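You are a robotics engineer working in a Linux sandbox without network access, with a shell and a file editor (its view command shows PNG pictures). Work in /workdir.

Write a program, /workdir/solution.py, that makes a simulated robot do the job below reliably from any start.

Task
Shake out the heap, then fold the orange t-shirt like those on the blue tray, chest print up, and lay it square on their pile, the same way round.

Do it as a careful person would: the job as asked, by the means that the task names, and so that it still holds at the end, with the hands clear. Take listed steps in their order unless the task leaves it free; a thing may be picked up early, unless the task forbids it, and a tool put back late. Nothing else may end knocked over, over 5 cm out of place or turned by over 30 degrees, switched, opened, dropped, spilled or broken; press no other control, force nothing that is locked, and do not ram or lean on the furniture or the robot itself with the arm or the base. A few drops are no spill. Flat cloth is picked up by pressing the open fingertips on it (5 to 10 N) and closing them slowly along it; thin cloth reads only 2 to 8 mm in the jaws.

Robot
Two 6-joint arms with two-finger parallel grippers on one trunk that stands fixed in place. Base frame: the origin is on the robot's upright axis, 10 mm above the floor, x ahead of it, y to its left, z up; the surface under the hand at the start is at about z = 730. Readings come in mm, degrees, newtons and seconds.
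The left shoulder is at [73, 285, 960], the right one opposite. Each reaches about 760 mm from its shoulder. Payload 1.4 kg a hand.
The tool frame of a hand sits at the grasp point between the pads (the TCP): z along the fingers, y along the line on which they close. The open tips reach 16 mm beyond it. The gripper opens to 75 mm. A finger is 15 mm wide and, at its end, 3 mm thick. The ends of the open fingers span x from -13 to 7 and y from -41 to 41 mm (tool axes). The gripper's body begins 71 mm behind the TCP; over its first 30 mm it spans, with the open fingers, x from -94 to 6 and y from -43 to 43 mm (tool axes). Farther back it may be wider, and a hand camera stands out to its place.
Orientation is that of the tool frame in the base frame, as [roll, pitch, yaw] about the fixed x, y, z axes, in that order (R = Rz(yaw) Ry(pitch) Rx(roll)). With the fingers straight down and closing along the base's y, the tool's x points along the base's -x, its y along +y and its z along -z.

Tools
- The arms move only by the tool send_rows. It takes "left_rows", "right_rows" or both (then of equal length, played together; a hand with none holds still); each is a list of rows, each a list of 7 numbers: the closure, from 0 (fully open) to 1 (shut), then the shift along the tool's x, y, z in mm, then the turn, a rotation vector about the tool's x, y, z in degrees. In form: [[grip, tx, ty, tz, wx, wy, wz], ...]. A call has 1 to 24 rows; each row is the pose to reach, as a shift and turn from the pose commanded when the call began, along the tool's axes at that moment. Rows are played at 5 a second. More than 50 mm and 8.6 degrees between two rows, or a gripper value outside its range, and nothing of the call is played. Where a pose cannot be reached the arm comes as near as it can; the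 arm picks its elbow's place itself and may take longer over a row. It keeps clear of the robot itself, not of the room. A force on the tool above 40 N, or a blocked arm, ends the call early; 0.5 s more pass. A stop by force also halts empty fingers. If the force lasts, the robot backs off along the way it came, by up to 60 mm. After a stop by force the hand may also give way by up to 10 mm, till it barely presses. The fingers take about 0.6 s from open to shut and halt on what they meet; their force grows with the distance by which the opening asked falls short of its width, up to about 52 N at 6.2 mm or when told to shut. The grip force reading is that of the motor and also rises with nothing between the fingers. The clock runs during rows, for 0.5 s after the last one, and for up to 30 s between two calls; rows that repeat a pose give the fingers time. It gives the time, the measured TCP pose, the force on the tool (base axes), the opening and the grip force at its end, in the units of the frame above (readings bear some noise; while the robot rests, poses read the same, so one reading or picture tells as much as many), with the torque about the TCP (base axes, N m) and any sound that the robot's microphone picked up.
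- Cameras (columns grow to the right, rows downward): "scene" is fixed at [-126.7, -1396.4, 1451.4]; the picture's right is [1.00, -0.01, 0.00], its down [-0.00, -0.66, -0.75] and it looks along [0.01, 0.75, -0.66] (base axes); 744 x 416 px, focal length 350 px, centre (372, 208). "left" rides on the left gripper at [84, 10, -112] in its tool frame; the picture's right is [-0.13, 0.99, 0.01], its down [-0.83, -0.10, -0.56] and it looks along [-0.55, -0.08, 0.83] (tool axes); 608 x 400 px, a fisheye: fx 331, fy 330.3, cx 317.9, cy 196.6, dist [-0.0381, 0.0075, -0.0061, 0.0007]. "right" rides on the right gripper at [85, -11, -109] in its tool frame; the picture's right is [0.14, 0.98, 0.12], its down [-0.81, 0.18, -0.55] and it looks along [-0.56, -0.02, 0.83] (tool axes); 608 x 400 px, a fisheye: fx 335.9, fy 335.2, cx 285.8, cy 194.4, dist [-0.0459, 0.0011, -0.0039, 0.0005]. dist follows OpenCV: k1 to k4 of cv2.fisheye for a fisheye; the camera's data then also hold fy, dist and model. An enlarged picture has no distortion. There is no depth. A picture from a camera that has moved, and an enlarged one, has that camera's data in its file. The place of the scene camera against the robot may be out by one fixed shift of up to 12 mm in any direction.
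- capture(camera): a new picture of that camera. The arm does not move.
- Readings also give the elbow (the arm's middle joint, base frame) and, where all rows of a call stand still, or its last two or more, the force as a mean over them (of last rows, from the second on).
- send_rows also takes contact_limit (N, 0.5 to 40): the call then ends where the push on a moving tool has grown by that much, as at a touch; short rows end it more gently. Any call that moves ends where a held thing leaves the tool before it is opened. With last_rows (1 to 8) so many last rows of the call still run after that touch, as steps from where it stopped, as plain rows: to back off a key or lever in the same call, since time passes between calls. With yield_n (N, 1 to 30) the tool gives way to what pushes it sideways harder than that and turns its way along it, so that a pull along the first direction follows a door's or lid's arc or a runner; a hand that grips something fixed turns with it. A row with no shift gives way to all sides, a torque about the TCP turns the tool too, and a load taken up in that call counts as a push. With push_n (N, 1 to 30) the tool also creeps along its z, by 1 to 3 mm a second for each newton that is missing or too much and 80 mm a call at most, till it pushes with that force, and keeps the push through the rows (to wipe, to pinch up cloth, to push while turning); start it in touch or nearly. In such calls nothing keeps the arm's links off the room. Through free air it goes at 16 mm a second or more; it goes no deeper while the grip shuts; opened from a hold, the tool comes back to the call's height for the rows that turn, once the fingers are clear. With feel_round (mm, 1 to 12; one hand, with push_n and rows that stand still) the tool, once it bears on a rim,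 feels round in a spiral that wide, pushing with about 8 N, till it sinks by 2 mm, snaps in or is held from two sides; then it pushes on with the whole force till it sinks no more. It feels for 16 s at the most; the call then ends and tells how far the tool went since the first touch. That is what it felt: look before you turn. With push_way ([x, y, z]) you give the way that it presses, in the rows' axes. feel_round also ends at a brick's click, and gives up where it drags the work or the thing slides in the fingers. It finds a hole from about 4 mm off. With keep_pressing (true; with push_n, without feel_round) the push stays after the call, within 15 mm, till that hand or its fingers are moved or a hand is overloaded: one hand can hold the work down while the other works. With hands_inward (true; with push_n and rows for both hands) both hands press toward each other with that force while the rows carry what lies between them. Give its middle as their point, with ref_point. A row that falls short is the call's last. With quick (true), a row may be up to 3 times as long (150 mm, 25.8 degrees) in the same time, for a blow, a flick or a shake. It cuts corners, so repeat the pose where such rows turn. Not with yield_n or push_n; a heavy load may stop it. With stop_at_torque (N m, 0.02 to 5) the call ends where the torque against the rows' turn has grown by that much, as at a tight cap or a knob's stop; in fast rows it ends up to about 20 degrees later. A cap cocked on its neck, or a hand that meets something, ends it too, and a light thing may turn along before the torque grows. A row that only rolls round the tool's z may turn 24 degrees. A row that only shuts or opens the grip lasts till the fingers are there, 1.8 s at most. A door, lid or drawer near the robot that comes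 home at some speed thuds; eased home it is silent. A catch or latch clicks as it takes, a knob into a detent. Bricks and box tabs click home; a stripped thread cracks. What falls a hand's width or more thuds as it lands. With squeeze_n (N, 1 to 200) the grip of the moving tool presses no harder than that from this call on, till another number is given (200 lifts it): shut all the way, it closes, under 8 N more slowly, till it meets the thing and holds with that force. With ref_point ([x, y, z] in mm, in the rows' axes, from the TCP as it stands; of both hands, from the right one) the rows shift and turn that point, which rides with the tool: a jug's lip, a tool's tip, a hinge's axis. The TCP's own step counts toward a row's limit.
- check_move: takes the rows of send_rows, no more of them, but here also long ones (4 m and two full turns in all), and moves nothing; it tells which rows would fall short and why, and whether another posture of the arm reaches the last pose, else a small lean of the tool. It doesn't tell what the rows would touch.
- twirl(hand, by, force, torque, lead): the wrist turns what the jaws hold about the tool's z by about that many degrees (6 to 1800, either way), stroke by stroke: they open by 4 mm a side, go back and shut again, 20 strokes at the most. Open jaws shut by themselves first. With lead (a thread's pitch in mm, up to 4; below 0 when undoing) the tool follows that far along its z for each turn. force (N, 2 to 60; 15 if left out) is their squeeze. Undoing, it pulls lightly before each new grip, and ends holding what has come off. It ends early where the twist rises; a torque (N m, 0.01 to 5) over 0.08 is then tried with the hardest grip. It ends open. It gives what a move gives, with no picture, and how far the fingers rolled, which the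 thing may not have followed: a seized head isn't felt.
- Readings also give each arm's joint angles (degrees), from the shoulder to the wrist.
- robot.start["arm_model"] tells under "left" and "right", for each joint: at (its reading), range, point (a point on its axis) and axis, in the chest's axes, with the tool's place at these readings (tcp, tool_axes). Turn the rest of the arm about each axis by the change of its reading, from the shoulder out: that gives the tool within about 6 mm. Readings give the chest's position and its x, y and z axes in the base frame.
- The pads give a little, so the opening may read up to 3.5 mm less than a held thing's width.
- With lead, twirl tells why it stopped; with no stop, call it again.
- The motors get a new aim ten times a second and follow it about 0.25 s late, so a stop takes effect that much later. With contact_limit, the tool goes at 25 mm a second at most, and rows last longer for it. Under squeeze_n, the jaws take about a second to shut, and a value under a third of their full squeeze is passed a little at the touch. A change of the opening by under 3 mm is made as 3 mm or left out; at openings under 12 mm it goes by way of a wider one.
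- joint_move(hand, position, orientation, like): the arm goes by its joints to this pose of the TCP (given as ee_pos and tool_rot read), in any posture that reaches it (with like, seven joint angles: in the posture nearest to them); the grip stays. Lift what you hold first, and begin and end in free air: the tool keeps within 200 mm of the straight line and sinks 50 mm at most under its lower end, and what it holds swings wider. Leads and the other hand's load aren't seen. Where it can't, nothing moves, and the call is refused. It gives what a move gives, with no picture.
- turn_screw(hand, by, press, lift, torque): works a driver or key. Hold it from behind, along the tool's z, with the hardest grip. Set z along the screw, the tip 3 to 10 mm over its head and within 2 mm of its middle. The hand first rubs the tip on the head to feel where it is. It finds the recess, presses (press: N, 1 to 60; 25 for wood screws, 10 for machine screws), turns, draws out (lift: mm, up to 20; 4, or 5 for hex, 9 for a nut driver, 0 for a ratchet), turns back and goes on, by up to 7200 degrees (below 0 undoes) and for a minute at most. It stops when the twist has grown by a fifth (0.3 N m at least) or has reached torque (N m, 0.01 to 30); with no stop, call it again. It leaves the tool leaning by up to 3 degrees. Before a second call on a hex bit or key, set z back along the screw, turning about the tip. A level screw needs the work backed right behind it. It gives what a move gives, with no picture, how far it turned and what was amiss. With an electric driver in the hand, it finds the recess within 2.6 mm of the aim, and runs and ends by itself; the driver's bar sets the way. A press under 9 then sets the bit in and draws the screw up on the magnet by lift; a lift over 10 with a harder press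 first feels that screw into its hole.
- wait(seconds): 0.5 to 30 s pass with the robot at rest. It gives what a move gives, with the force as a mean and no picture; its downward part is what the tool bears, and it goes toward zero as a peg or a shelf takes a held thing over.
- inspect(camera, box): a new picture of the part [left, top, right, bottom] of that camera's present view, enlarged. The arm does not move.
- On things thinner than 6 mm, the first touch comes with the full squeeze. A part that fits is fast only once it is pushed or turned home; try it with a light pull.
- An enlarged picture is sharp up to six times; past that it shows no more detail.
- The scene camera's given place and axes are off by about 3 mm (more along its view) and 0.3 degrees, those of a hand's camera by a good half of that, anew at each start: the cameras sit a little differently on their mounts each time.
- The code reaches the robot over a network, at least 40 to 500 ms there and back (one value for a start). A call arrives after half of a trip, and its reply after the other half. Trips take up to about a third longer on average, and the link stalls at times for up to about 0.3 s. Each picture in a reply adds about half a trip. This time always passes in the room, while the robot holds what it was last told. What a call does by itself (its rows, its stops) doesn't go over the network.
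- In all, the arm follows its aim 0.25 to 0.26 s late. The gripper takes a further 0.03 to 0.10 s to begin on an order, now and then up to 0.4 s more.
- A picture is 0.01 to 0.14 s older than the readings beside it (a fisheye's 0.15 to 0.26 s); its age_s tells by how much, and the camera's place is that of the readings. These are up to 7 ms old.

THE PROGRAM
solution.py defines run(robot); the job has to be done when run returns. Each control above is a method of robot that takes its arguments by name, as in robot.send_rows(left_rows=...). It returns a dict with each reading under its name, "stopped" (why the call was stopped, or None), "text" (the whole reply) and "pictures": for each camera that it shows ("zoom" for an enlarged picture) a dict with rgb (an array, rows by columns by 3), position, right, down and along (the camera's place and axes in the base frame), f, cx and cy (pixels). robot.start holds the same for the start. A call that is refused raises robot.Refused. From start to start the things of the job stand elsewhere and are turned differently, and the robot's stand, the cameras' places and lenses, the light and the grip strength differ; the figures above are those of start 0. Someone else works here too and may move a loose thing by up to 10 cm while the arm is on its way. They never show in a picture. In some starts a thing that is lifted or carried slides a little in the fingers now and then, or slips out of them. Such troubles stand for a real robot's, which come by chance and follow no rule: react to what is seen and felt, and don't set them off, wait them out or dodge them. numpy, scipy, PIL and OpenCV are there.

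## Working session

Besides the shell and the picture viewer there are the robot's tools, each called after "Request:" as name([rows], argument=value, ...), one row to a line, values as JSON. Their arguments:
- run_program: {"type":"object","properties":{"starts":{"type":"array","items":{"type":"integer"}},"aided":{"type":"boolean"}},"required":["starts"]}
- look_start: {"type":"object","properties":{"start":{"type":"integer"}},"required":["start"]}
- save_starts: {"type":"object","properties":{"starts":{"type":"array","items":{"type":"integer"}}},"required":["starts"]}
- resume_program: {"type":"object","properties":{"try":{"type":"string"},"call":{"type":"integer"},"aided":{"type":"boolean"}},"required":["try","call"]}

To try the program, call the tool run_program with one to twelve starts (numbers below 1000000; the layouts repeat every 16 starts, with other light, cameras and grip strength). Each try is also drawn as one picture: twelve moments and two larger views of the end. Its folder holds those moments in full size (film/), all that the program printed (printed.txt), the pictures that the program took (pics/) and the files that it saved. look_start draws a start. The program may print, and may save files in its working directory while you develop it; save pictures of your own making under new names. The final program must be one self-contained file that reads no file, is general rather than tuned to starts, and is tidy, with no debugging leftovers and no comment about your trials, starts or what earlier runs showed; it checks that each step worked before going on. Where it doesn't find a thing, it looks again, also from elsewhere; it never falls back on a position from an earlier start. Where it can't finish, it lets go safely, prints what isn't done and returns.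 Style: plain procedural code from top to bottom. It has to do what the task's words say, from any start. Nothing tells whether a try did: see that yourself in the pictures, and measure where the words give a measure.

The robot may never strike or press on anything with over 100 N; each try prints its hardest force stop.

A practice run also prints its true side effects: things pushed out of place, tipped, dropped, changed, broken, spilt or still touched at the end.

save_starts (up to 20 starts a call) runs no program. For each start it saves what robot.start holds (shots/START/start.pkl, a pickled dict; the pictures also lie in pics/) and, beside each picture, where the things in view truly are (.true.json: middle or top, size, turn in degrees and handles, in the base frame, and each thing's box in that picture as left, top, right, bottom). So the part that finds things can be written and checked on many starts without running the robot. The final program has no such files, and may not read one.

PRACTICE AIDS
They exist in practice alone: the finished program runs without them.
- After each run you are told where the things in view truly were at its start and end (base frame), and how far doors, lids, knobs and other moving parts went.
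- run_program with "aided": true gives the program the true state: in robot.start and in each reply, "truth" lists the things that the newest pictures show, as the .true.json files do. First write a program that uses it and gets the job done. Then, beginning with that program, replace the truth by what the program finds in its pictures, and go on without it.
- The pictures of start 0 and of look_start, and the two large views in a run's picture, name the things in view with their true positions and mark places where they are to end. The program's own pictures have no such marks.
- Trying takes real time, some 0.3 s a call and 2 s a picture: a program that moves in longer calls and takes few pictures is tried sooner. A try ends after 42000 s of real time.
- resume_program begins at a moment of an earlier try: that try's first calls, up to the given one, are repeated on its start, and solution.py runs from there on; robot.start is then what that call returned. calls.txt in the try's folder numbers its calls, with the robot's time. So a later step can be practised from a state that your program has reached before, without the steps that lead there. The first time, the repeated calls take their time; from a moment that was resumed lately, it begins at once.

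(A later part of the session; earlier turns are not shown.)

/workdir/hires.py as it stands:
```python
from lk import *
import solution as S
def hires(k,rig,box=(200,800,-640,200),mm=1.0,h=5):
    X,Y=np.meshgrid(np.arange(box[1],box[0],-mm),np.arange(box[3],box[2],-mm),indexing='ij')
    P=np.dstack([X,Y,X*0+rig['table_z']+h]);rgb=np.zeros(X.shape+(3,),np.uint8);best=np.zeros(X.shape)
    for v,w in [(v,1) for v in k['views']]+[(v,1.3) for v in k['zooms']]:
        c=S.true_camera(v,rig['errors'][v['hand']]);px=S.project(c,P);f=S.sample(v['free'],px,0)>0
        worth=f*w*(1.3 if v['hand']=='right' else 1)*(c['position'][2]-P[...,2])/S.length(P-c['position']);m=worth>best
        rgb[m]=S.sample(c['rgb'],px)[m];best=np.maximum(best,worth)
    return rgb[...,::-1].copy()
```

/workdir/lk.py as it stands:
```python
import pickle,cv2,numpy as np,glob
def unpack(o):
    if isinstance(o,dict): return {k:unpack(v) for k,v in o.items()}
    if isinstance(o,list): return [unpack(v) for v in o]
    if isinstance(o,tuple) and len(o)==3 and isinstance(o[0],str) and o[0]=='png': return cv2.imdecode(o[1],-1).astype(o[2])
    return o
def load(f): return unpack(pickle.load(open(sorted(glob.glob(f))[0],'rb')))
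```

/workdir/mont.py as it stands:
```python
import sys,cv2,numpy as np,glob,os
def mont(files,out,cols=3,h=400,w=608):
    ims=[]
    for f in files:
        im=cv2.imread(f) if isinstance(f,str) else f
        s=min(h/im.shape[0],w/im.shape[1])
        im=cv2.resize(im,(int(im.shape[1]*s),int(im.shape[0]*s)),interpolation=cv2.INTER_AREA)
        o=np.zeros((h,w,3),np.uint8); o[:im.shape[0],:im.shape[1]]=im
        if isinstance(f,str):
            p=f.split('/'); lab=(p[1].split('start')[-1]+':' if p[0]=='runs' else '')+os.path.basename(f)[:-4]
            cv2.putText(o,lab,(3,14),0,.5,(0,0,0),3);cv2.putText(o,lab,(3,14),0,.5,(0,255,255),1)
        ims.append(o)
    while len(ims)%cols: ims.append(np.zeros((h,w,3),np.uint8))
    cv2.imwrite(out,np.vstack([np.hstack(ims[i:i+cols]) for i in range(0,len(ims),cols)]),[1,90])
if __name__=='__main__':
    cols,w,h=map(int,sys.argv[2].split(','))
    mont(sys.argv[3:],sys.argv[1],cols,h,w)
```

```bash
cd /workdir && cat src/e_unfold.py src/f_fold.py
```

```text
# ---------------------------------------------------------------- shaking out

# A shoulder and the hem's corner below it, on the flat shirt.
SIDE_GRIPS = np.array([[200.0, 80.0], [205.0, 658.0]])
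# The hands' way with the hanging shirt: share of the distance from the table's near edge, and height.
SHAKE = ((1, 580), (1, 480), (1, 600), (0.9, 480), (0.7, 590), (0.45, 575), (0.2, 560), (0.05, 545), (0, 520))
BRING = ((1, 580), (0.85, 580), (0.55, 575), (0.25, 560), (0.05, 545), (0, 520))
LAY = ((0, 480), (0, 425), (0, 360), (0, 290), (0.03, 220), (0.12, 160), (0.26, 110), (0.42, 70), (0.58, 45), (0.74, 30), (0.88, 28),
       (0.97, 28), (1, 26))


def left_end(rig):
    """How far to the left the shirt may lie."""
    return min(table_coordinates(rig, tray_corners(rig))[:, 1].min() - 25, 200)


def shake_with_one_hand(rig, spot):
    """Lifts the shirt clear of the table by one spot, shakes it and lays it down lengthwise."""
    spot = at_height(spot, rig["table_z"] + 3)[None]
    top = 1570 - rig["table_z"]
    first, last = np.array([[75.0, -550]]), np.array([[360.0, min(left_end(rig), 120) - 20]])
    while length(on_table(rig, *last[0]) - FOOT["right"]) > 735:
        last -= [8, 3]
    high, low = (on_table(rig, 150, [-450], height) for height in (top, top - 125))
    above, touching, down = (on_table(rig, *(first + share * (last - first)).T, height) for share, height in ((0, top - 110), (0.2, 590), (1, 25)))
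    path = route(spot, (spot + up(60), 70), (at_height(0.6 * spot + 0.4 * high, spot[:, 2] + 330), 130), (low - up(100), 130), (high, 80),
                 (low, 130), (high, 130), (low, 130), (high, 130), (above, 65), (touching, 70), (down, 110))
    ridges = heading(path - FOOT["right"]) - np.interp(path[..., 2], [1000, 1500], [0, 80])
    plan = plan_carry(rig, ["right"], path, ridges, grip_firmness=0.06)
    pinch(rig, plan)
    set_down(rig, plan)


def abreast(rig, depth, height, span, shift):
    """Places for the left and the right hand, side by side over the free part of the table."""
    return on_table(rig, depth, (rig["room"][2] + left_end(rig)) / 2 + shift + np.array([span, -span]) / 2, height)


def swing(start, goal, shares):
    """Rows for two hands that turn the line between them rather than shorten it."""
    shares = np.asarray(shares)[:, None]
    a, b = start[0] - start[1], goal[0] - goal[1]
    spans = length(a[:2]) + shares * (length(b[:2]) - length(a[:2]))
    lines = np.c_[direction(heading(a) + shares[:, 0] * wrap(heading(b) - heading(a))) * spans, a[2] + shares * (b[2] - a[2])]
    middles = start.mean(0) + shares * (goal.mean(0) - start.mean(0))
    return np.stack([middles + lines / 2, middles - lines / 2], 1)


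def lift_and_stretch(rig, spots, ridges, expected, raised, shift):
    """Lifts the shirt by two spots and parts the hands till it is taut; returns their attitudes and the distance that keeps it so."""
    spots = at_height(spots, rig["table_z"] + 3)
    span = min(length(spots[0] - spots[1]), 720)
    path = swing(spots, abreast(rig, 100, 0, span, shift), [0, 0, 0.1, 0.25, 0.45, 0.65, 0.85, 1])
    path = path + np.array([0, 0.1, 0.27, 0.45, 0.63, 0.8, 0.92, 1])[:, None, None] * at_height(np.zeros((2, 2)), 580 + raised)
    lines = np.unwrap(heading(path[:, 0] - path[:, 1]), period=360)[[*range(8), 7], None]
    span = np.clip(expected + 65, span + 65, span + 140)
    path = np.vstack([path, [abreast(rig, 100, 580 + raised, span, shift)]])
    plan = plan_carry(rig, HANDS, path, lines + wrap(ridges - lines[0], 180) * np.linspace(1, 0, len(path))[:, None], grip_firmness=0.1)
    pinch(rig, plan)
    while True:
        follow(rig, plan, slice(5, -4))
        reached = length((fingertips(rig, "left") - fingertips(rig, "right"))[:2])
        if span - reached > 28 or span > 830:
            return plan["angles"][-5], reached - 0.3 * (span - reached)
        span += 90
        path = np.array([abreast(rig, 100, 580 + raised, span - less, shift) for less in (90, 0)])
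        plan = plan_carry(rig, HANDS, path, lines[-1], held=plan["angles"][-5])


def shake_with_both_hands(rig, spots, ridges, expected=700.0, hem=(0, 0), reach=668.0, depth=510.0, way=SHAKE):
    """Shakes the shirt out by two spots, lowers it past the table's near edge and draws it up over that, away from the robot.
    A hand at the hem is held a little higher, so that the collar hangs flat."""
    order = np.argsort(-spots[:, 1])
    spots, ridges, hem = spots[order], np.broadcast_to(ridges, 2)[order], np.array(hem)[order]
    raised, shift = 45.0 * hem, 25.0 * (hem[0] - hem[1])
    held, span = lift_and_stretch(rig, spots, ridges, expected, raised, shift)
    near, far = np.maximum(200 - abreast(rig, 0, 0, span, shift)[:, 0], -40), np.full(2, depth)
    for _ in range(60):
        near += 2 * (length((abreast(rig, near, 0, span, shift) - FEET)[:, :2]) < 215)
        far -= 4 * (length((abreast(rig, far, 0, span, shift) - FEET)[:, :2]) > reach)
    far = np.minimum(far, far.min() + 50)
    path = [abreast(rig, near + share * (100 - near), height + raised, span, shift) for share, height in way]
    path += [abreast(rig, near + share * (far - near), height + raised * (1 - share), span, shift) for share, height in LAY]
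    set_down(rig, plan_carry(rig, HANDS, np.array(path), rig["table_yaw"] + 90, held=held), 4)


FAR_GRIPS = np.array([[5.0, 60.0], [18.0, 658.0]])


def shake_again(rig, sight, state, width):
    """Makes the shake that suits how the shirt lies, and tells how it should lie then:
    in a long "bunch", "spread" from two hands, or on its front with the far side "folded" in."""
    rig["shakes"] = rig["shakes"] + 1 if state in ("spread", "folded") else 0
    if 0 < rig["shakes"] < 9:
        halves, share = fit_shirt(rig, sight)
        off, spots, places, pose = side_grips(rig, sight, halves, SIDE_GRIPS)
        pose, shown = fit_side(rig, sight, pose)
        note("FIT", round(share, 2), round(off), places.ravel(), pose, (shown * 100).round(), len(sight["print"]), shows_print(sight, pose))
        if off < 45 and shows_print(sight, pose) and lies_flat(shown):
            places = FAR_GRIPS + [width / 2, 0]
            spots = np.array([spot_on_shirt(sight, pose, place) for place in places])
            shake_with_both_hands(rig, spots, pose[2], length(places[1] - places[0]), (0, 1), 725, 478.0, BRING)
            return "folded"
        if off < 330 and (share > 0.58 or shows_print(sight, pose)):
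            shake_with_both_hands(rig, spots, heading(spots[1] - spots[0]), length(places[1] - places[0]), (0, 1), 700)
            return "spread"
        corner = tip_spot(rig, sight, pointedness(sight) - np.interp(beyond(sight["fold"], MAP_POINTS), [-500, -150, -100], [0, 0.25, 1]))
        ends = np.array([end_spot(rig, sight, sight["fold"][0] + angle) for angle in (75, -75)])
        apart = length((ends - corner)[:, :2])
        best = np.argmin(np.abs(apart - 480) + [0, 100 * out_of_reach("left", corner[:2])])
        if apart[best] > 280:
            spots = np.array([corner, ends[best]])
            shake_with_both_hands(rig, spots, spots[:, 2], apart[best] + 30)
            return "spread"
    way = rig["table_yaw"] + 63
    if state == "bunch":
        spots = np.array([end_spot(rig, sight, way), end_spot(rig, sight, way + 180)])
        if length(spots[0, :2] - spots[1, :2]) > 540 - 30 * rig["bunches"]:
            shake_with_both_hands(rig, spots, spots[:, 2])
            return "spread"
    rig["bunches"] = rig["bunches"] + 1 if state == "bunch" else 0
    shake_with_one_hand(rig, end_spot(rig, sight, way + 180) if state == "bunch" else tip_spot(rig, sight, pointedness(sight)))
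    return "bunch"


def lies_flat(shown):
    """Whether the collar, the shoulder and the side show where they should in the silhouette."""
    return shown[[NECK, COLLAR, SHOULDER_SEAM]].mean() > 0.5 and shown[[CHEST_SIDE, WAIST_SIDE]].mean() > 0.6 and shown[[SLEEVE, CUFF, UNDERARM]].mean() > 0.25


def far_fold(sight, pose):
    """How far the folded far side lies from the shirt's middle, at the shoulder and at the hem, and how crooked it is."""
    across, down = unplaced(pose, MAP_POINTS[sight["shirt"]]).T
    stations = np.arange(70, 650, 20)
    edge = -ndimage.minimum(across, np.digitize(down, stations), range(1, len(stations)))
    line = np.polyfit(stations[1:] - 10, edge, 1)
    return np.polyval(line, [60, 665]), np.abs(edge - np.polyval(line, stations[1:] - 10)).max()


# ---------------------------------------------------------------- folding

SLEEVE_GRIP, HEM_GRIP = np.array([335.0, 172.0]), np.array([224.0, 660.0])
SIDE_FOLD = (5.0, 0.0)
FRICTION = 0.5


def carry(rig, path, ridges, leans=0.0, strokes=0, sweeps=(0.0, 0.0), stiffness=0.0, **how):
    """Pinches the cloth with both hands at the path's first row and lets go so many strokes before its last."""
    plan = plan_carry(rig, HANDS, path, ridges, leans, sweeps=sweeps, stiffness=stiffness)
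    pinch(rig, plan, **how)
    set_down(rig, plan, strokes=strokes)


def stroked(path, way, distance):
    """The path with two more rows, on which the opened fingers stroke the pinched edge flat."""
    return np.vstack([path, [path[-1] + at_height(share * distance * direction(way), rise) for share, rise in ((0.5, 0), (1, 4))]])


def fold_near_side(rig, sight, pose, line):
    """Turns the near sleeve and hem corner over onto the shirt's back, about a line so far from its middle at the shoulder and the hem."""
    candidates = np.array([spot_on_shirt(sight, pose, SLEEVE_GRIP - shift * np.array([0.8, 0.6])) for shift in range(0, 90, 8)])
    sleeve = candidates[np.argmax(np.minimum(table_coordinates(rig, candidates)[:, 0], 24))]
    grips = unplaced(pose, np.array([spot_on_shirt(sight, pose, HEM_GRIP), sleeve]))
    lines = np.interp(grips[:, 1], FAR_GRIPS[:, 1], line + SIDE_FOLD)
    radii = grips[:, 0] - lines
    path = [at_height(placed(pose, grips), rig["table_z"] + 3)]
    for out, rise in ((0.93, 0.2), (0.75, 0.5), (0.45, 0.8), (0.1, 0.97), (-0.2, 0.92), (-0.5, 0.72), (-0.75, 0.45), (-0.92, 0.2), (-1, 0)):
        xy = placed(pose, np.c_[lines + out * radii + 8 * (1 - out), grips[:, 1] + [5, 0]])
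        path.append(at_height(xy, rig["table_z"] + np.array([16, 22]) + rise * (radii - 15)))
    path = stroked(np.array(path), pose[2] - 90, 40)
    carry(rig, path, pose[2], np.linspace(0, 30, len(path))[:, None, None] * direction(pose[2] - 90), 2, opening=44)


def near_side_grips(strip):
    """Spots at the hem and at the shoulder on the near side of the lengthwise folded shirt."""
    return placed(strip["pose"], np.c_[strip["sides"][1, [-3, 2]] - 18, [strip["length"] - 40, 85]])


def pull_nearer(rig, strip):
    """Draws the lengthwise folded shirt by its near side to the table's near right corner."""
    spots = at_height(near_side_grips(strip), rig["table_z"] + 4)
    hem = on_table(rig, 365 - rig["room"][0], min(35, left_end(rig) - 45), 14)
    shoulder = hem - (length(spots[0] - spots[1]) + 4) * at_height(direction(82), 0)
    shoulder[0] += max(25 - table_coordinates(rig, shoulder)[0], 0)
    path = route(spots, (spots + up(12), 20), (np.array([hem, shoulder]), 55))
    carry(rig, path, heading(path[:, :1] - path[:, 1:]), stiffness=0.1, opening=46)


def fold_in_half(rig, strip):
    """Lifts the hem, draws the shirt along till its collar is within both hands' reach, and lays the hem on the shoulders."""
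    pose, free = strip["pose"], strip["length"] - 38
    spots = at_height(placed(pose, np.c_[strip["sides"][::-1, -1] + [-24, 24], [free, free]]), rig["table_z"] + 4)
    ahead = at_height(direction(pose[2]), 0)
    goal = GOAL - spots[:, 1].mean()
    lying = free + FRICTION * 280 - np.sqrt((FRICTION * 280) ** 2 + 280 ** 2 + 2 * FRICTION * 280 * free)
    top = goal - HEM_SHORT + lying + FRICTION * lying * np.arccosh(1 + 280 / (FRICTION * lying))
    radius = (free - 90) / 2
    way = list(route((0, 0), (np.array([0, 25]), 30), (np.array([0.3 * top, 150]), 65), (np.array([top, 280]), 50)))
    way += [(top, 280), ((top + goal + radius) / 2, 280)]
    way += [(goal + radius * (1 - out), 24 + rise * (radius - 24))
            for out, rise in ((0, 0.95), (0.2, 0.88), (0.45, 0.7), (0.68, 0.48), (0.86, 0.26), (0.97, 0.08), (1, 0))]
    path = stroked(np.array([spots + shift * ahead + up(height) for shift, height in way]), pose[2] + 180, 45)
    carry(rig, path, pose[2] + 90, -np.linspace(7, 30, len(path))[:, None, None] * ahead[:2], 2, 22 * ahead, 0.1, opening=54)


HEM_SHORT, GOAL = 46, -340


def push_tray(rig, cost):
    """Pushes the tray by its left or right rim, with the shut left hand, to the pose of least cost."""
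    pushes = []
    for side, ahead, slant in itertools.product((1, -1), range(-160, 161, 10), range(-16, 17, 4)):
        contact, way = np.array([side * (rig["room"][10] / 2 + 4), ahead]), slant - 90 * side
        yaws = rig["tray"][2] + np.degrees(contact[::-1] @ direction(way - 90) / TRAY_GYRATION ** 2) * np.arange(0, 180, 6)
        steps = 6 * direction(yaws + way)
        poses = np.c_[rig["tray"][:2] + np.cumsum(steps, 0) - steps[0], yaws, np.ones(len(yaws))]
        path = np.vstack([placed(poses[:1], contact + [side * 24, 0]), placed(poses, contact)])
        fine = (np.abs(length(path - FOOT["left"][:2]) - 430) < 188) & (table_coordinates(rig, path)[..., 1] < rig["room"][3] - 8)
        costs = np.where(np.cumprod(fine)[1:], cost(poses) + 0.1 * abs(slant), np.inf)
        last = np.argmin(costs)
        pushes.append((costs[last], path[:last + 2], np.r_[yaws[0], yaws[:last + 1]] - 90 * side))
    _, path, ways = min(pushes, key=lambda push: push[0])
    plan = plan_carry(rig, ["left"], at_height(path, rig["table_z"] + 2), ways[:, None] + 90, 15 * direction(ways)[:, None])
    approach(rig, plan, 1)
    follow(rig, plan, [1, 2, 3, 4, 4], forces=up([0, 0, 0, -1, -1]))
    rows = [*range(5, len(path) + 4), -5, -5, -5]
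    follow(rig, plan, rows, forces=at_height(7 * direction(np.r_[ways[1:], [ways[-1]] * 3]) * np.minimum(np.arange(len(rows)) / 3, 1)[:, None], -1)[:, None])
    follow(rig, plan, slice(-5, None), shifts=at_height(-12 * direction(ways[-1]), 0))


TRAY_GYRATION = 200.0


def tray_shift(poses, home):
    """How far the tray is from a pose, in mm; a degree counts as two."""
    return length((poses - home) * [1, 1, 2, 0])


def bring_tray_in_reach(rig):
    """Pushes the tray nearer till the right hand reaches the pile's right side; returns the last sight and the pile."""
    for _ in range(4):
        sight = look_at_table(rig)
        pile = find_pile(rig, sight["views"])
        shoulder = unplaced(rig["tray"], placed(pile["pose"], [100, 15]))
        if length(placed(rig["tray"], shoulder)[0] - FOOT["right"][:2]) < 742:
            return sight, pile
        if rig["tray_home"] is None:
            rig["tray_home"] = rig["tray"]
        push_tray(rig, lambda poses: np.maximum(length(placed(poses, shoulder)[:, 0] - FOOT["right"][:2]), 722) + 0.1 * tray_shift(poses, rig["tray_home"]))
    raise Trouble("the tray could not be brought within reach")


def put_tray_back(rig):
    """Pushes the tray back to where it stood; tells whether it is there."""
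    for tries_left in range(5, -1, -1):
        if rig["tray_home"] is None:
            return True
        try:
            look(rig)
            if tray_shift(rig["tray"], rig["tray_home"]) < 42 - 6 * tries_left:
                rig["tray_home"] = None
            elif tries_left:
                push_tray(rig, lambda poses: tray_shift(poses, rig["tray_home"]))
        except Trouble as trouble:
            print(trouble)
            let_go_safely(rig)
    return rig["tray_home"] is None


def lay_on_pile(rig, packet, pile):
    """Hangs the folded shirt by its fold, turns its front away from the robot and lays it on the pile, collar first."""
    across, hang = (packet["width"] / 2 - INSET) * np.array([1, -1]), packet["length"]
    spots = at_height(placed(packet["pose"], np.c_[across, [hang - BITE] * 2]), rig["table_z"] + 5)
    aloft = at_height([420, -20] + np.outer(across, direction(130)), rig["table_z"])
    first, last = (at_height(placed(pile["pose"], np.c_[-TAUT * across, [down] * 2]), rig["table_z"] + 44) for down in (FIRST, (hang + pile["length"]) / 2 - 8))
    path = swing(spots, aloft, [0, 0, 0.1, 0.35, 0.65, 1]) + up(np.array([0, 0.15, 0.4, 0.65, 0.85, 1]) * (hang + 65))
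    path = [*path, *swing(path[-1], first + up(hang + 15), [0.2, 0.42, 0.64, 0.85, 0.97, 1])]
    path += [first + share * (last - first) + up(rise * hang) for share, rise in TRAIL]
    path = stroked(np.array(path), pile["pose"][2], 45)
    turns, tilts, sides = np.array([np.interp(range(len(path)), [0, 5, 11, 20], column) for column in FLIP.T]).reshape(2, 3, -1).transpose(1, 2, 0)
    ridges = np.unwrap(heading(path[:, 1] - path[:, 0]), period=360)[:, None] + turns
    leans = tilts[..., None] * direction(ridges) + sides[..., None] * direction(ridges + 90)
    carry(rig, path, ridges, leans, 2, 27 * direction(ridges[0] + 90), 0.2, opening=62, force=9)


INSET, BITE, FIRST, TAUT = 62, 36, 20, 1.05
TRAIL = ((0.03, 0.97), (0.14, 0.9), (0.29, 0.82), (0.46, 0.71), (0.63, 0.57), (0.78, 0.42), (0.89, 0.27), (0.96, 0.14), (1, 0.045))
FLIP = np.array([[-10, 40, -12, -40, 10, -12], [0, 28, 15, 0, -28, 15], [0, 28, 70, 0, -28, 70], [8, 34, 40, 0, -28, 45]])
```

```bash
cd /workdir && cat src/g_main.py src/dev.py src/dev2.py src/dev3.py
```

```text
# ---------------------------------------------------------------- the job

def is_neat(shape, size):
    """Whether a folded shirt has this length and width, straight sides and full corners."""
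    note("NEAT", shape["pose"], round(shape["length"]), round(shape["width"]), round(shape["fill"], 3), shape["sides"][:, ::4].round().ravel())
    sides = shape["sides"]
    return (abs(shape["length"] - size[0]) < 0.06 * size[0] and abs(shape["width"] - size[1]) < 20 and np.ptp(sides) < size[1] + 26
            and np.abs(sides - np.median(sides, 1)[:, None]).max() < 14 and shape["fill"] > 0.92)


def next_step(rig, state, way, size):
    """Checks how the last step came out and makes the next one. Returns the state that should follow and the heading from collar to hem."""
    sight = look_at_table(rig)
    if state == "folded":
        pose, shown = fit_side(rig, sight, side_grips(rig, sight, fit_shirt(rig, sight)[0], SIDE_GRIPS)[3])
        far, crooked = far_fold(sight, pose)
        note("FAR", pose, (shown * 100).round(), far, crooked, len(sight["print"]))
        if lies_flat(shown) and len(sight["print"]) < 100 and np.abs(far - size[1] / 2).max() < FAR_TOLERANCE and crooked < 0.6 * FAR_TOLERANCE:
            fold_near_side(rig, sight, pose, size[1] + 0.4 * (far.mean() - size[1] / 2) - far)
            return "strip", pose[2]
    if state == "strip":
        strip = measure(sight["shirt"], way)
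        grips = near_side_grips(strip)
        if not is_neat(strip, (HALF_OUTLINE[-1, 1], size[1])):
            shake_with_both_hands(rig, grips, way, length(grips[0] - grips[1]), (0, 1), 700)
            return "spread", None
        if grips[:, 0].max() > 400:
            pull_nearer(rig, strip)
            return "strip", way
        fold_in_half(rig, strip)
        return "packet", way
    if state == "packet":
        if is_neat(measure(sight["shirt"], way), size):
            sight, pile = bring_tray_in_reach(rig)
            lay_on_pile(rig, measure(sight["shirt"], way), pile)
            return "laid", pile
    return shake_again(rig, sight, state, size[1]), None


FAR_TOLERANCE = 24


def job(rig, state="heap", way=None):
    pile = find_pile(rig, look(rig))
    size = pile["length"], pile["width"] - 4
    note("PILE", pile["pose"], size)
    for _ in range(STEPS):
        try:
            note("STATE", state, way, rig["tray_home"])
            state, way = next_step(rig, state, way, size)
            rig["misses"] = 0
        except Trouble as trouble:
            note("TROUBLE", trouble)
            rig["misses"] += 1
            if rig["misses"] > 1 or any(holds(rig, hand) and fingertips(rig, hand)[2] > rig["table_z"] + 40 for hand in HANDS):
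                state = "heap"
            let_go_safely(rig)
        if state == "laid" or out_of_time():
            break
    look(rig)
    put_tray_back(rig)


STEPS = 16


def run(robot):
    rig = new_rig(robot)
    if robot.start["clock"] > 1:
        return resume(rig)
    hold_still(rig)
    survey(rig)
    keep("rig", rig)
    job(rig)


import pickle, time, os, traceback
np.set_printoptions(precision=1, suppress=True, linewidth=200)
LOG = []


def note(*a):
    with open("log.txt", "a") as f:
        print(*a, file=f)


def pack(o):
    if isinstance(o, dict):
        return {k: 0 if k == "field" else (("png", cv2.imencode(".png", v.astype(np.uint8))[1], v.dtype) if k in ("rgb", "free", "shirt", "cloth") else pack(v)) for k, v in o.items() if k not in ("robot", "log", "bare")}
    if isinstance(o, list):
        return [pack(v) for v in o]
    return o


def keep(tag, o):
    pickle.dump(pack(o), open(f"k{len(LOG):02d}_{tag}.pkl", "wb"))
    LOG.append(tag)


class Spy:
    def __init__(s, robot):
        s.r, s.start, s.Refused, s.truth, s.t0, s.clock = robot, robot.start, robot.Refused, {}, time.time(), robot.start.get("clock", 0)
        s.calls = 0

    def __getattr__(s, name):
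        def call(**kw):
            t = time.time()
            r = getattr(s.r, name)(**kw)
            seen = set()
            s.calls += 1
            for thing in r.get("truth") or []:
                n = thing["name"] + ("2" if thing["name"] in seen else "")
                seen.add(n)
                s.truth[n] = thing
            if name in ("send_rows", "wait"):
                n = max([len(kw.get(h + "_rows", [])) for h in HANDS])
                note(f"[{r['clock']:.1f} +{r['clock'] - s.clock:.1f} w{time.time() - t:.0f}/{time.time() - s.t0:.0f}] {name} n{n} {'Q' if kw.get('quick') else ''}", r["stopped"] or "",
                     *[f"{h[0]}: {np.array(r[h + '_ee_pos'])} F{np.array(r[h + '_ft_force'])} g{r[h + '_grip_width']}/{r[h + '_grasp_force']}" for h in HANDS if h + "_rows" in kw])
                extra = [l for l in r["text"].splitlines() if not l.startswith(("left_", "right_", "clock", "chest", "truth")) and "joints allow" not in l]
                if extra:
                    note("    TEXT", " | ".join(extra)[:600])
                s.clock = r["clock"]
            return r
        return call


def new_rig(robot):
    rig = {"robot": Spy(robot), "reply": robot.start, "misses": 0, "bunches": 0, "shakes": 0, "tray_home": None}
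    rig["aim"] = {hand: np.r_[read_joints(rig, hand), 1 - robot.start[hand + "_grip_width"] / 75] for hand in HANDS}
    SCENE.append(robot.start["pictures"].get("scene"))
    return rig


def which_start(robot):
    for n in range(16):
        if np.allclose(pickle.load(open(f"/workdir/shots/{n}/start.pkl", "rb"))["left_ee_pos"], robot.start["left_ee_pos"], atol=0.6):
            return n


def look(rig):
    views, zooms = [], []
    for k, q in enumerate(OVERVIEW):
        travel(rig, {"left": np.r_[q * MIRROR, 1], "right": np.r_[q, 1]}, rest=1)
        views += [take_view(rig, hand) for hand in HANDS]
        zooms += [take_view(rig, hand, [150, 0, 450, 300]) for hand in HANDS]
    side = scene_zoom(rig, (480, -30, 760), 600)
    locate_tray(rig, views)
    keep("look", dict(views=views, zooms=zooms, side=side, tray=rig["tray"], truth=dict(rig["robot"].truth)))
    note("LOOK", len(LOG) - 1)
    note("TRAY", rig["tray"], "calls", rig["robot"].calls)
    return views


T0, LIMIT = time.time(), 95


def out_of_time():
    return time.time() - T0 > LIMIT * 60 or os.path.exists("/workdir/ctl/stop")


def scene_zoom(rig, at, radius):
    cam = SCENE[0]
    (u, v), r = project(cam, np.array(at, float)), radius * cam["f"] / length(np.array(at) - cam["position"])
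    h, w = cam["rgb"].shape[:2]
    try:
        return rig["robot"].inspect(camera="scene", box=[int(max(u - r, 0)), int(max(v - r * 0.7, 0)), int(min(u + r, w)), int(min(v + r * 0.7, h))])["pictures"]["zoom"]
    except Exception as e:
        note("zoom", e)


def snap(rig, tag, cams=()):
    tips = np.array([fingertips(rig, h) for h in HANDS])
    pics = [scene_zoom(rig, tips.mean(0) - [0, 0, (tips[:, 2].mean() - rig["table_z"]) / 2], 450)] + [rig["robot"].capture(camera=c)["pictures"][c] for c in cams]
    keep("snap_" + tag, dict(pics=pics, truth=dict(rig["robot"].truth), tips=tips))
    note("SNAP", len(LOG) - 1, tag, tips.ravel())


SCENE = []
SNAPS = {"lay_on_pile": (-6,), "fold_in_half": (-6,)}
plain_plan_carry, plain_set_down = plan_carry, set_down


def caller():
    return [f.name for f in traceback.extract_stack() if f.name not in ("<lambda>", "carry", "plan_carry", "set_down", "caller")][-1]


def plan_carry(rig, *a, **k):
    try:
        p = plain_plan_carry(rig, *a, **k)
    except Trouble as e:
        v = e.__traceback__.tb_next.tb_frame.f_locals
        m = margins(rig, v["hands"], v["path"], v["angles"])
        note("NOPLAN", caller(), v["room"].round(), m.argmin(-1), v["path"][4].ravel(), v["angles"][4].ravel())
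        raise
    room = margins(rig, p["hands"], p["path"], p["angles"])
    if len(p["path"]) > 11:
        note("PLAN", caller(), len(p["path"]), room.min().round(), *np.unravel_index(room.argmin(), room.shape), p["path"][4].ravel(), p["angles"][4].ravel(), p["path"][-5].ravel(), p["angles"][-5].ravel())
    return p


def set_down(rig, plan, first=5, *a, **k):
    for stop in SNAPS.get(caller(), ()):
        stop %= len(plan["path"])
        follow(rig, plan, slice(first, stop))
        snap(rig, caller(), HANDS)
        first = stop
    plain_set_down(rig, plan, first, *a, **k)


FAR_TOLERANCE = 45
strict_is_neat = is_neat


def is_neat(shape, size):
    note("STRICT", strict_is_neat(shape, size))
    return abs(shape["length"] - size[0]) < 80 and abs(shape["width"] - size[1]) < 60


def resume(rig):
    old = pickle.load(open(f"/workdir/runs/{RESUME['run']}/k00_rig.pkl", "rb"))
    rig.update({k: old[k] for k in ("errors", "room", "table", "tray", "table_z", "table_yaw")})
    SCENE[0] = pickle.load(open(f"/workdir/shots/{int(RESUME['run'].split('start')[1]) % 16}/start.pkl", "rb"))["pictures"]["scene"]
    for hand in HANDS:
        if rig["aim"][hand][6] > 0.75:
            rig["aim"][hand][6] = 1
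    if RESUME.get("slid"):
        rig["tray_home"] = rig["tray"]
    keep("rig", rig)
    hold_still(rig)
    if "sight" in RESUME:
        return quick(rig)
    job(rig, RESUME["state"], RESUME.get("way"))




def unpack(o):
    if isinstance(o, dict):
        return {k: unpack(v) for k, v in o.items()}
    if isinstance(o, list):
        return [unpack(v) for v in o]
    if isinstance(o, tuple) and len(o) == 3 and isinstance(o[0], str) and o[0] == "png":
        return cv2.imdecode(o[1], -1).astype(o[2])
    return o


def quick(rig):
    """one op from a saved look, maybe from the middle of its plan"""
    global look, pinch, set_down
    k = unpack(pickle.load(open("/workdir/runs/" + RESUME["sight"] + "_look.pkl", "rb")))
    rig["tray"], real, down = k["tray"], look, set_down
    look = lambda rig: k["views"]
    sight = look_at_table(rig)
    look = real
    if "row" in RESUME:
        pinch = lambda *a, **k: None
        set_down = lambda rig, plan, first=5, **k: down(rig, plan, RESUME["row"], **k)
    RESUME["op"](rig, sight)
    look(rig)
RESUME = dict(run="012_start4", sight="020_start4/k04", op=lambda rig, sight: lay_on_pile(rig, measure(sight["shirt"], 84), find_pile(rig, sight["views"])))
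```

```bash
cd /workdir && ls sim runs v | head -150 && cat fin.sh lg.sh vw.py sn.py prog.py ed.py tr.py
```

```text
runs:
003_start0
004_start1
004_start10
004_start11
004_start12
004_start2
004_start3
004_start4
004_start5
004_start6
004_start7
004_start8
004_start9
005_start0
005_start1
006_start0
006_start1
006_start2
006_start4
006_start6
006_start7
007_start4
008_start0
008_start1
008_start3
008_start4
008_start6
008_start9
009_start4
010_start9
011_start0
011_start1
011_start3
011_start4
011_start6
011_start9
012_start1
012_start2
012_start3
012_start4
012_start5
012_start6
013_start1
014_start1
014_start2
014_start3
014_start4
015_start4
016_start4
017_start4
018_start4
019_start4
020_start4
021_start4
022_start4

sim:
bot.py
cat.py
cloth.py
data
dry.py
f1.py
f2.py
g1.py
g2.py
heaps
jit.py
l1.py
m1.py
t1.py
t2.py
t3.py
tj.py
two.sh
u1.py
u2.py

v:
a.jpg
balls.pkl
cal1.jpg
cal10.jpg
cal11.jpg
cal12.jpg
cal2.jpg
cal3.jpg
cal4.jpg
cal5.jpg
cal6.jpg
cal7.jpg
cal8.jpg
cal9.jpg
fits_0.pkl
fits_1.pkl
lays.pkl
lefts.jpg
m.jpg
m1.jpg
m2.jpg
meet.pkl
rig1.pkl
rig10.pkl
rig11.pkl
rig12.pkl
rig2.pkl
rig3.pkl
rig4.pkl
rig5.pkl
rig6.pkl
rig7.pkl
rig8.pkl
rig9.pkl
scenes0.jpg
scenes1.jpg
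sights_012.pkl
tops.jpg
#!/bin/bash
# fin.sh run start snaps... : side snaps and the last look on the pile
cd /workdir; export OMP_NUM_THREADS=1; r=$1; n=$2; shift 2
./lg.sh ${r}_start$n | grep "SNAP\|TROUBLE\|TEXT"; tail -3 runs/${r}_start$n/printed.txt; python tr.py ${r}_start$n
last=$(ls runs/${r}_start$n/k*_look.pkl | tail -1 | sed 's/.*\/k0\?\([0-9]*\)_.*/\1/')
python sn.py $r 2 560 390 $(for k in "$@" $last; do echo $n:$k:0; done); cp v/m.jpg v/m1.jpg
BOX=${BOX:-"(270,740,0,470)"} H=60 python vw.py $r $n 1 0.6 $last
python -c "
import cv2,numpy as np
a,b=cv2.imread('v/m1.jpg'),cv2.imread('v/m.jpg');h=max(len(a),len(b));cv2.imwrite('v/m.jpg',np.hstack([np.pad(x,((0,h-len(x)),(0,0),(0,0))) for x in (a,b)]))"
#!/bin/bash
grep -v "n[0-9]* Q\?  *l: .* g0.[0-9]/.* g0.[0-9]/\|TEXT stops so far[^|]*$\|^LOOK" /workdir/runs/$1/log.txt | cut -c1-${2:-230}
"""vw.py run starts cols mm [k numbers]: looks of real runs from above, with true corners and the pinches that followed"""
import sys,re
from hires import *
from mont import mont
run,starts,cols,mm=sys.argv[1],sys.argv[2].split(','),int(sys.argv[3]),float(sys.argv[4]);want=sys.argv[5:]
box=eval(S.os.environ.get('BOX','(150,820,-680,260)'));ims=[]
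px=lambda p:(int((box[3]-p[1])/mm),int((box[1]-p[0])/mm))
for n in starts:
    d=f'runs/{run}_start{n}';rig=load(d+'/k00_rig.pkl');log=open(d+'/log.txt').read()
    for f in sorted(glob.glob(d+'/k*_look.pkl')):
        i=int(re.search(r'/k(\d+)',f)[1])
        if want and str(i) not in want and f'{n}:{i}' not in want:continue
        k=load(f);im=hires(k,rig,box,mm/2,float(S.os.environ.get('H',5)));im=cv2.resize(im,None,fx=.5,fy=.5,interpolation=cv2.INTER_AREA)
        t=k['truth'].get('orange t-shirt')
        if t and 'own_corners' in t:
            for p,c in zip(t['own_corners']+[t['neck']],[(0,0,255),(0,255,255),(0,255,0),(255,255,0),(255,0,255)]):cv2.circle(im,px(p),4,c,1)
        m=re.search(rf'LOOK {i}\n(?:(?!LOOK).)*?PLAN (\w+)[^\[]*\[([^\]]*)\]',log,re.S)
        if m:
            for p in np.array(m[2].split(),float).reshape(-1,3):cv2.drawMarker(im,px(p),(255,255,255),0,9,1)
        cv2.putText(im,f'{n}:{i} {m[1] if m else ""}',(3,12),0,.45,(0,255,255),1);ims.append(im)
mont(ims,'v/m.jpg',cols,*ims[0].shape[:2])
"""sn.py run cols w h n:k[:i] ..."""
import sys
from lk import *
from mont import mont
ims=[]
for a in sys.argv[5:]:
    n,k,*i=a.split(':');s=load(f'runs/{sys.argv[1]}_start{n}/k{int(k):02d}_*.pkl')
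    for j,p in enumerate(s.get('pics') or [s['side']]):
        if p is not None and (not i or str(j) in i[0]):
            im=p['rgb'][...,::-1].copy();cv2.putText(im,f'{n}:{k}',(3,22),0,.8,(0,255,255),2);ims.append(im)
mont(ims,'v/m.jpg',int(sys.argv[2]),int(sys.argv[4]),int(sys.argv[3]))
import types,numpy as np
from lk import *
np.set_printoptions(precision=0,suppress=True,linewidth=200)
S=types.ModuleType('S')
for p in 'a_arm b_see c_hand d_find e_unfold f_fold'.split():exec(compile(open(f'/workdir/src/{p}.py').read(),p,'exec'),S.__dict__)
def rig_of(d):
    r=load(d+'/k*_rig.pkl');r['misses']=0;r['tray']=np.r_[r['room'][7:10],1];return r
def sub(f,*pairs):
    f='/workdir/'+(f if '/' in f else f'src/{f}.py');s=open(f).read()
    for a,b in zip(pairs[::2],pairs[1::2]):
        assert s.count(a)>=1,(f,a)
        s=s.replace(a,b)
    open(f,'w').write(s)
def cut(f,a,b,new):
    f='/workdir/'+(f if '/' in f else f'src/{f}.py');s=open(f).read()
    i=s.index(a);j=s.index(b,i+1) if b else len(s)
    open(f,'w').write(s[:i]+new+s[j:])
"""true corners in the frame of the line between the hands (forward, left, up)"""
import sys
from prog import *
for f in sorted(glob.glob(f'runs/{sys.argv[1]}/k*_snap*')):
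    s=load(f);t=s['truth']['orange t-shirt'];tips=s['tips'];l=S.unit((tips[0]-tips[1])*[1,1,0]);R=np.array([np.cross(l,[0,0,1]),l,[0,0,1]])
    print(f.split('/')[-1][:3],S.length(tips[0]-tips[1]).round(),*((np.array(t['own_corners']+[t['neck']])-tips.mean(0))@R.T),np.array(t.get('size')))
print({k:v for k,v in t.items()})
```

View /workdir/v/m.jpg

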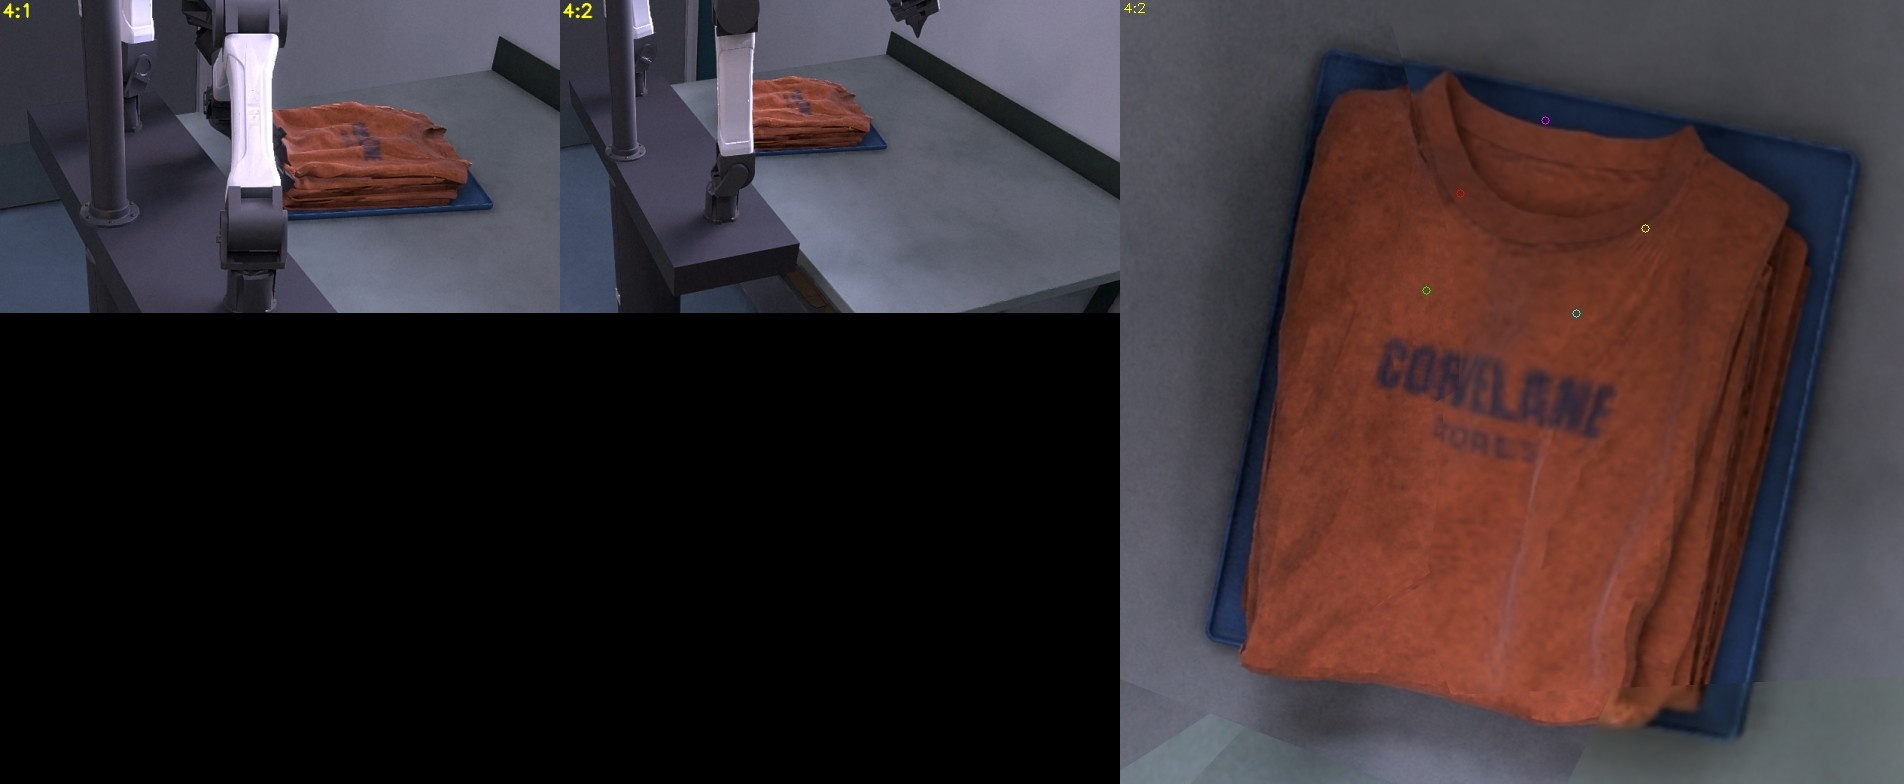

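View /workdir/start0/pics/000_scene.png

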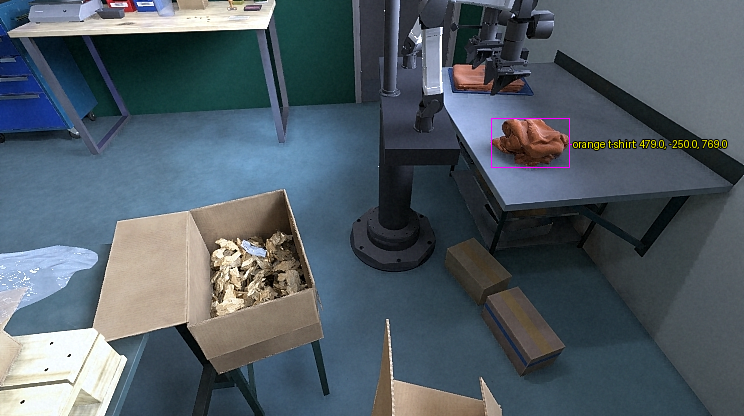

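```bash
cd /workdir && export OMP_NUM_THREADS=1; ls runs/020_start4 runs/021_start4 runs/022_start4 runs/022_start4/film; ./lg.sh 021_start4 | head -30; ./lg.sh 022_start4 | head -20; diff <(cat runs/021_start4/solution.py 2>/dev/null) runs/022_start4/solution.py | head -30
```

```text
runs/020_start4:
calls.txt
film
film.png
k00_rig.pkl
k01_look.pkl
k02_look.pkl
k03_look.pkl
k04_look.pkl
k05_snap_lay_on_pile.pkl
k06_snap_lay_on_pile.pkl
k07_snap_lay_on_pile.pkl
k08_snap_lay_on_pile.pkl
k09_snap_lay_on_pile.pkl
k10_look.pkl
log.txt
pics
printed.txt
solution.py

runs/021_start4:
calls.txt
film
film.png
k00_rig.pkl
k01_snap_lay_on_pile.pkl
k02_snap_lay_on_pile.pkl
k03_snap_lay_on_pile.pkl
k04_look.pkl
log.txt
pics
printed.txt
solution.py

runs/022_start4:
calls.txt
film
film.png
k00_rig.pkl
k01_snap_lay_on_pile.pkl
k02_look.pkl
log.txt
pics
printed.txt
solution.py

runs/022_start4/film:
00_519s.png
01_519s.png
02_548s.png
03_548s.png
04_548s.png
05_577s.png
06_577s.png
07_608s.png
08_608s.png
09_608s.png
10_623s.png
11_623s.png
PLAN lay_on_pile 35 3.0 3 95 [ 327.3 -120.7  735.6  530.2 -137.7  735.6] [-14.7  26.8 -12.1 135.7 -15.   11.8] [317.4 382.1 793.9 276.7 176.4 793.9] [-85.1  15.4  22.   79.6  23.3 -22.9]
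[611.4 +5.6 w48/67] send_rows n8 Q  l: [ 668.2  308.9 1139.6] F[-0.4 -1.2 -0.4] g6.2/28.5 r: [ 626.8   99.4 1138.3] F[5.6 5.3 1. ] g6.2/35.5
SNAP 1 lay_on_pile [ 682.2  301.9 1118.1  646.8  104.8 1122.8]
[613.1 +1.7 w18/92] send_rows n3 Q  l: [ 579.8  331.  1068.7] F[ 5.5 -0.4  0.9] g6.2/28.4 r: [ 535.7  125.  1060.7] F[-3.2 -4.5 -2.4] g6.2/36.4
SNAP 2 lay_on_pile [ 591.2  323.7 1047.8  552.7  125.9 1043.2]
[615.8 +2.7 w47/148] send_rows n6 Q  l: [359.5 377.9 815.1] F[ 0.7 -1.   1.4] g5.3/55.1 r: [313.7 174.3 818.5] F[1.5 0.4 1.1] g6.2/35.8
SNAP 3 lay_on_pile [366.7 370.2 795.8 326.6 168.2 797.3]
[623.5 +7.7 w79/235] send_rows n9 Q  l: [339.2 394.1 984.5] F[-2.7  0.3 -2.6] g36.3/0.1 r: [264.5 170.1 984.2] F[ 0.8  2.6 -0.9] g36.3/0.0
TRAY [504.9 231.5 -11.3   1. ] calls 36
PLAN lay_on_pile 31 6.0 7 82 [ 359.2 -123.4  735.6  498.3 -135.   735.6] [ -9.   42.2 -12.  130.9   1.   12. ] [311.3 351.2 793.9 282.9 207.4 793.9] [-80.6  28.   23.4  77.5  40.7 -34.7]
[599.0 +7.6 w3/6] send_rows n19 Q  l: [349.  -90.1 931.1] F[-0.4  0.3  0.8] g62.3/0.2 r: [ 508.2 -115.1  925.6] F[-5.6 -2.7 -2.3] g61.4/0.0
[602.6 +3.6 w38/44] send_rows n13 Q  l: [ 358.2 -127.5  766. ] F[-0.1  1.7  9.6] g6.5/41.8 r: [ 507.1 -120.5  755. ] F[2.  2.1 8.3] g6.8/38.1
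[607.7 +5.1 w94/138] send_rows n22 Q  l: [349.7 350.1 811.2] F[-2.  -1.8  1.4] g5.9/39.3 r: [312.9 200.8 817.2] F[ 0.7 -3.4  1.8] g6.5/36.2
SNAP 1 lay_on_pile [358.6 338.9 793.7 327.8 199.3 796.1]
[610.7 +3.0 w38/189] send_rows n9 Q  l: [330.  365.  984.5] F[1.  2.5 0.4] g36.0/0.1 r: [262.6 190.8 985.1] F[ 0.  -2.1 -1.6] g36.3/0.1
TRAY [506.9 233.5 -11.3   1. ] calls 30
594c594
<     weights = np.ones(path.shape) * [0.06, 0.04, 0.03]
---
>     weights = np.ones(path.shape) * [0.06, 0.04, 0.03 + 0.3 * stiffness]
1232,1233c1232,1233
<     path = swing(spots, aloft, [0, 0, 0.03, 0.15, 0.35, 0.6, 0.8, 1]) + up(np.array([0, 0.08, 0.28, 0.5, 0.7, 0.85, 0.95, 1]) * (hang + 65))
<     path = [*path, *swing(path[-1], first + up(hang + 15), [0.15, 0.35, 0.55, 0.72, 0.86, 0.96, 1, 1])]
---
>     path = swing(spots, aloft, [0, 0, 0.1, 0.35, 0.65, 1]) + up(np.array([0, 0.15, 0.4, 0.65, 0.85, 1]) * (hang + 65))
>     path = [*path, *swing(path[-1], first + up(hang + 15), [0.2, 0.42, 0.64, 0.85, 0.97, 1])]
1236c1236
<     turns, tilts, sides = np.array([np.interp(range(len(path)), [0, 7, 14, 24], column) for column in FLIP.T]).reshape(2, 3, -1).transpose(1, 2, 0)
---
>     turns, tilts, sides = np.array([np.interp(range(len(path)), [0, 5, 11, 20], column) for column in FLIP.T]).reshape(2, 3, -1).transpose(1, 2, 0)
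1242c1242
< INSET, BITE, FIRST, TAUT = 30, 36, 0, 1.03
---
> INSET, BITE, FIRST, TAUT = 62, 36, 20, 1.05
1244c1244
< FLIP = np.array([[-10, 28, -12, -38, 20, -12], [0, 18, 15, 0, -18, 15], [0, 18, 70, 0, -18, 70], [8, 24, 40, 0, -18, 45]])
---
> FLIP = np.array([[-10, 40, -12, -40, 10, -12], [0, 28, 15, 0, -28, 15], [0, 28, 70, 0, -28, 70], [8, 34, 40, 0, -28, 45]])
1349c1349
< SNAPS = {"lay_on_pile": (20, -12, -6), "fold_in_half": (-6,)}
---
> SNAPS = {"lay_on_pile": (-6,), "fold_in_half": (-6,)}
1506c1506
< RESUME = dict(run="012_start4", sight="020_start4/k04", row=12, op=lambda rig, sight: lay_on_pile(rig, measure(sight["shirt"], 84), find_pile(rig, sight["views"])))
---
> RESUME = dict(run="012_start4", sight="020_start4/k04", op=lambda rig, sight: lay_on_pile(rig, measure(sight["shirt"], 84), find_pile(rig, sight["views"])))
```

```bash
cd /workdir && export OMP_NUM_THREADS=1; BOX="(270,740,0,470)" H=60 python vw.py 021 4 1 0.8 4; cp v/m.jpg v/m1.jpg; BOX="(200,670,-500,-30)" H=15 python vw.py 020 4 1 0.8 4; cp v/m.jpg v/m2.jpg;  python sn.py 022 1 450 295 4:1:12; python -c "
import cv2,numpy as np
L=[cv2.imread('v/'+n+'.jpg') for n in ('m2','m1','m')];h=max(map(len,L));cv2.imwrite('v/m.jpg',np.hstack([np.pad(x,((0,h-len(x)),(0,0),(0,0))) for x in L]))"
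```

```text
(no output)
```

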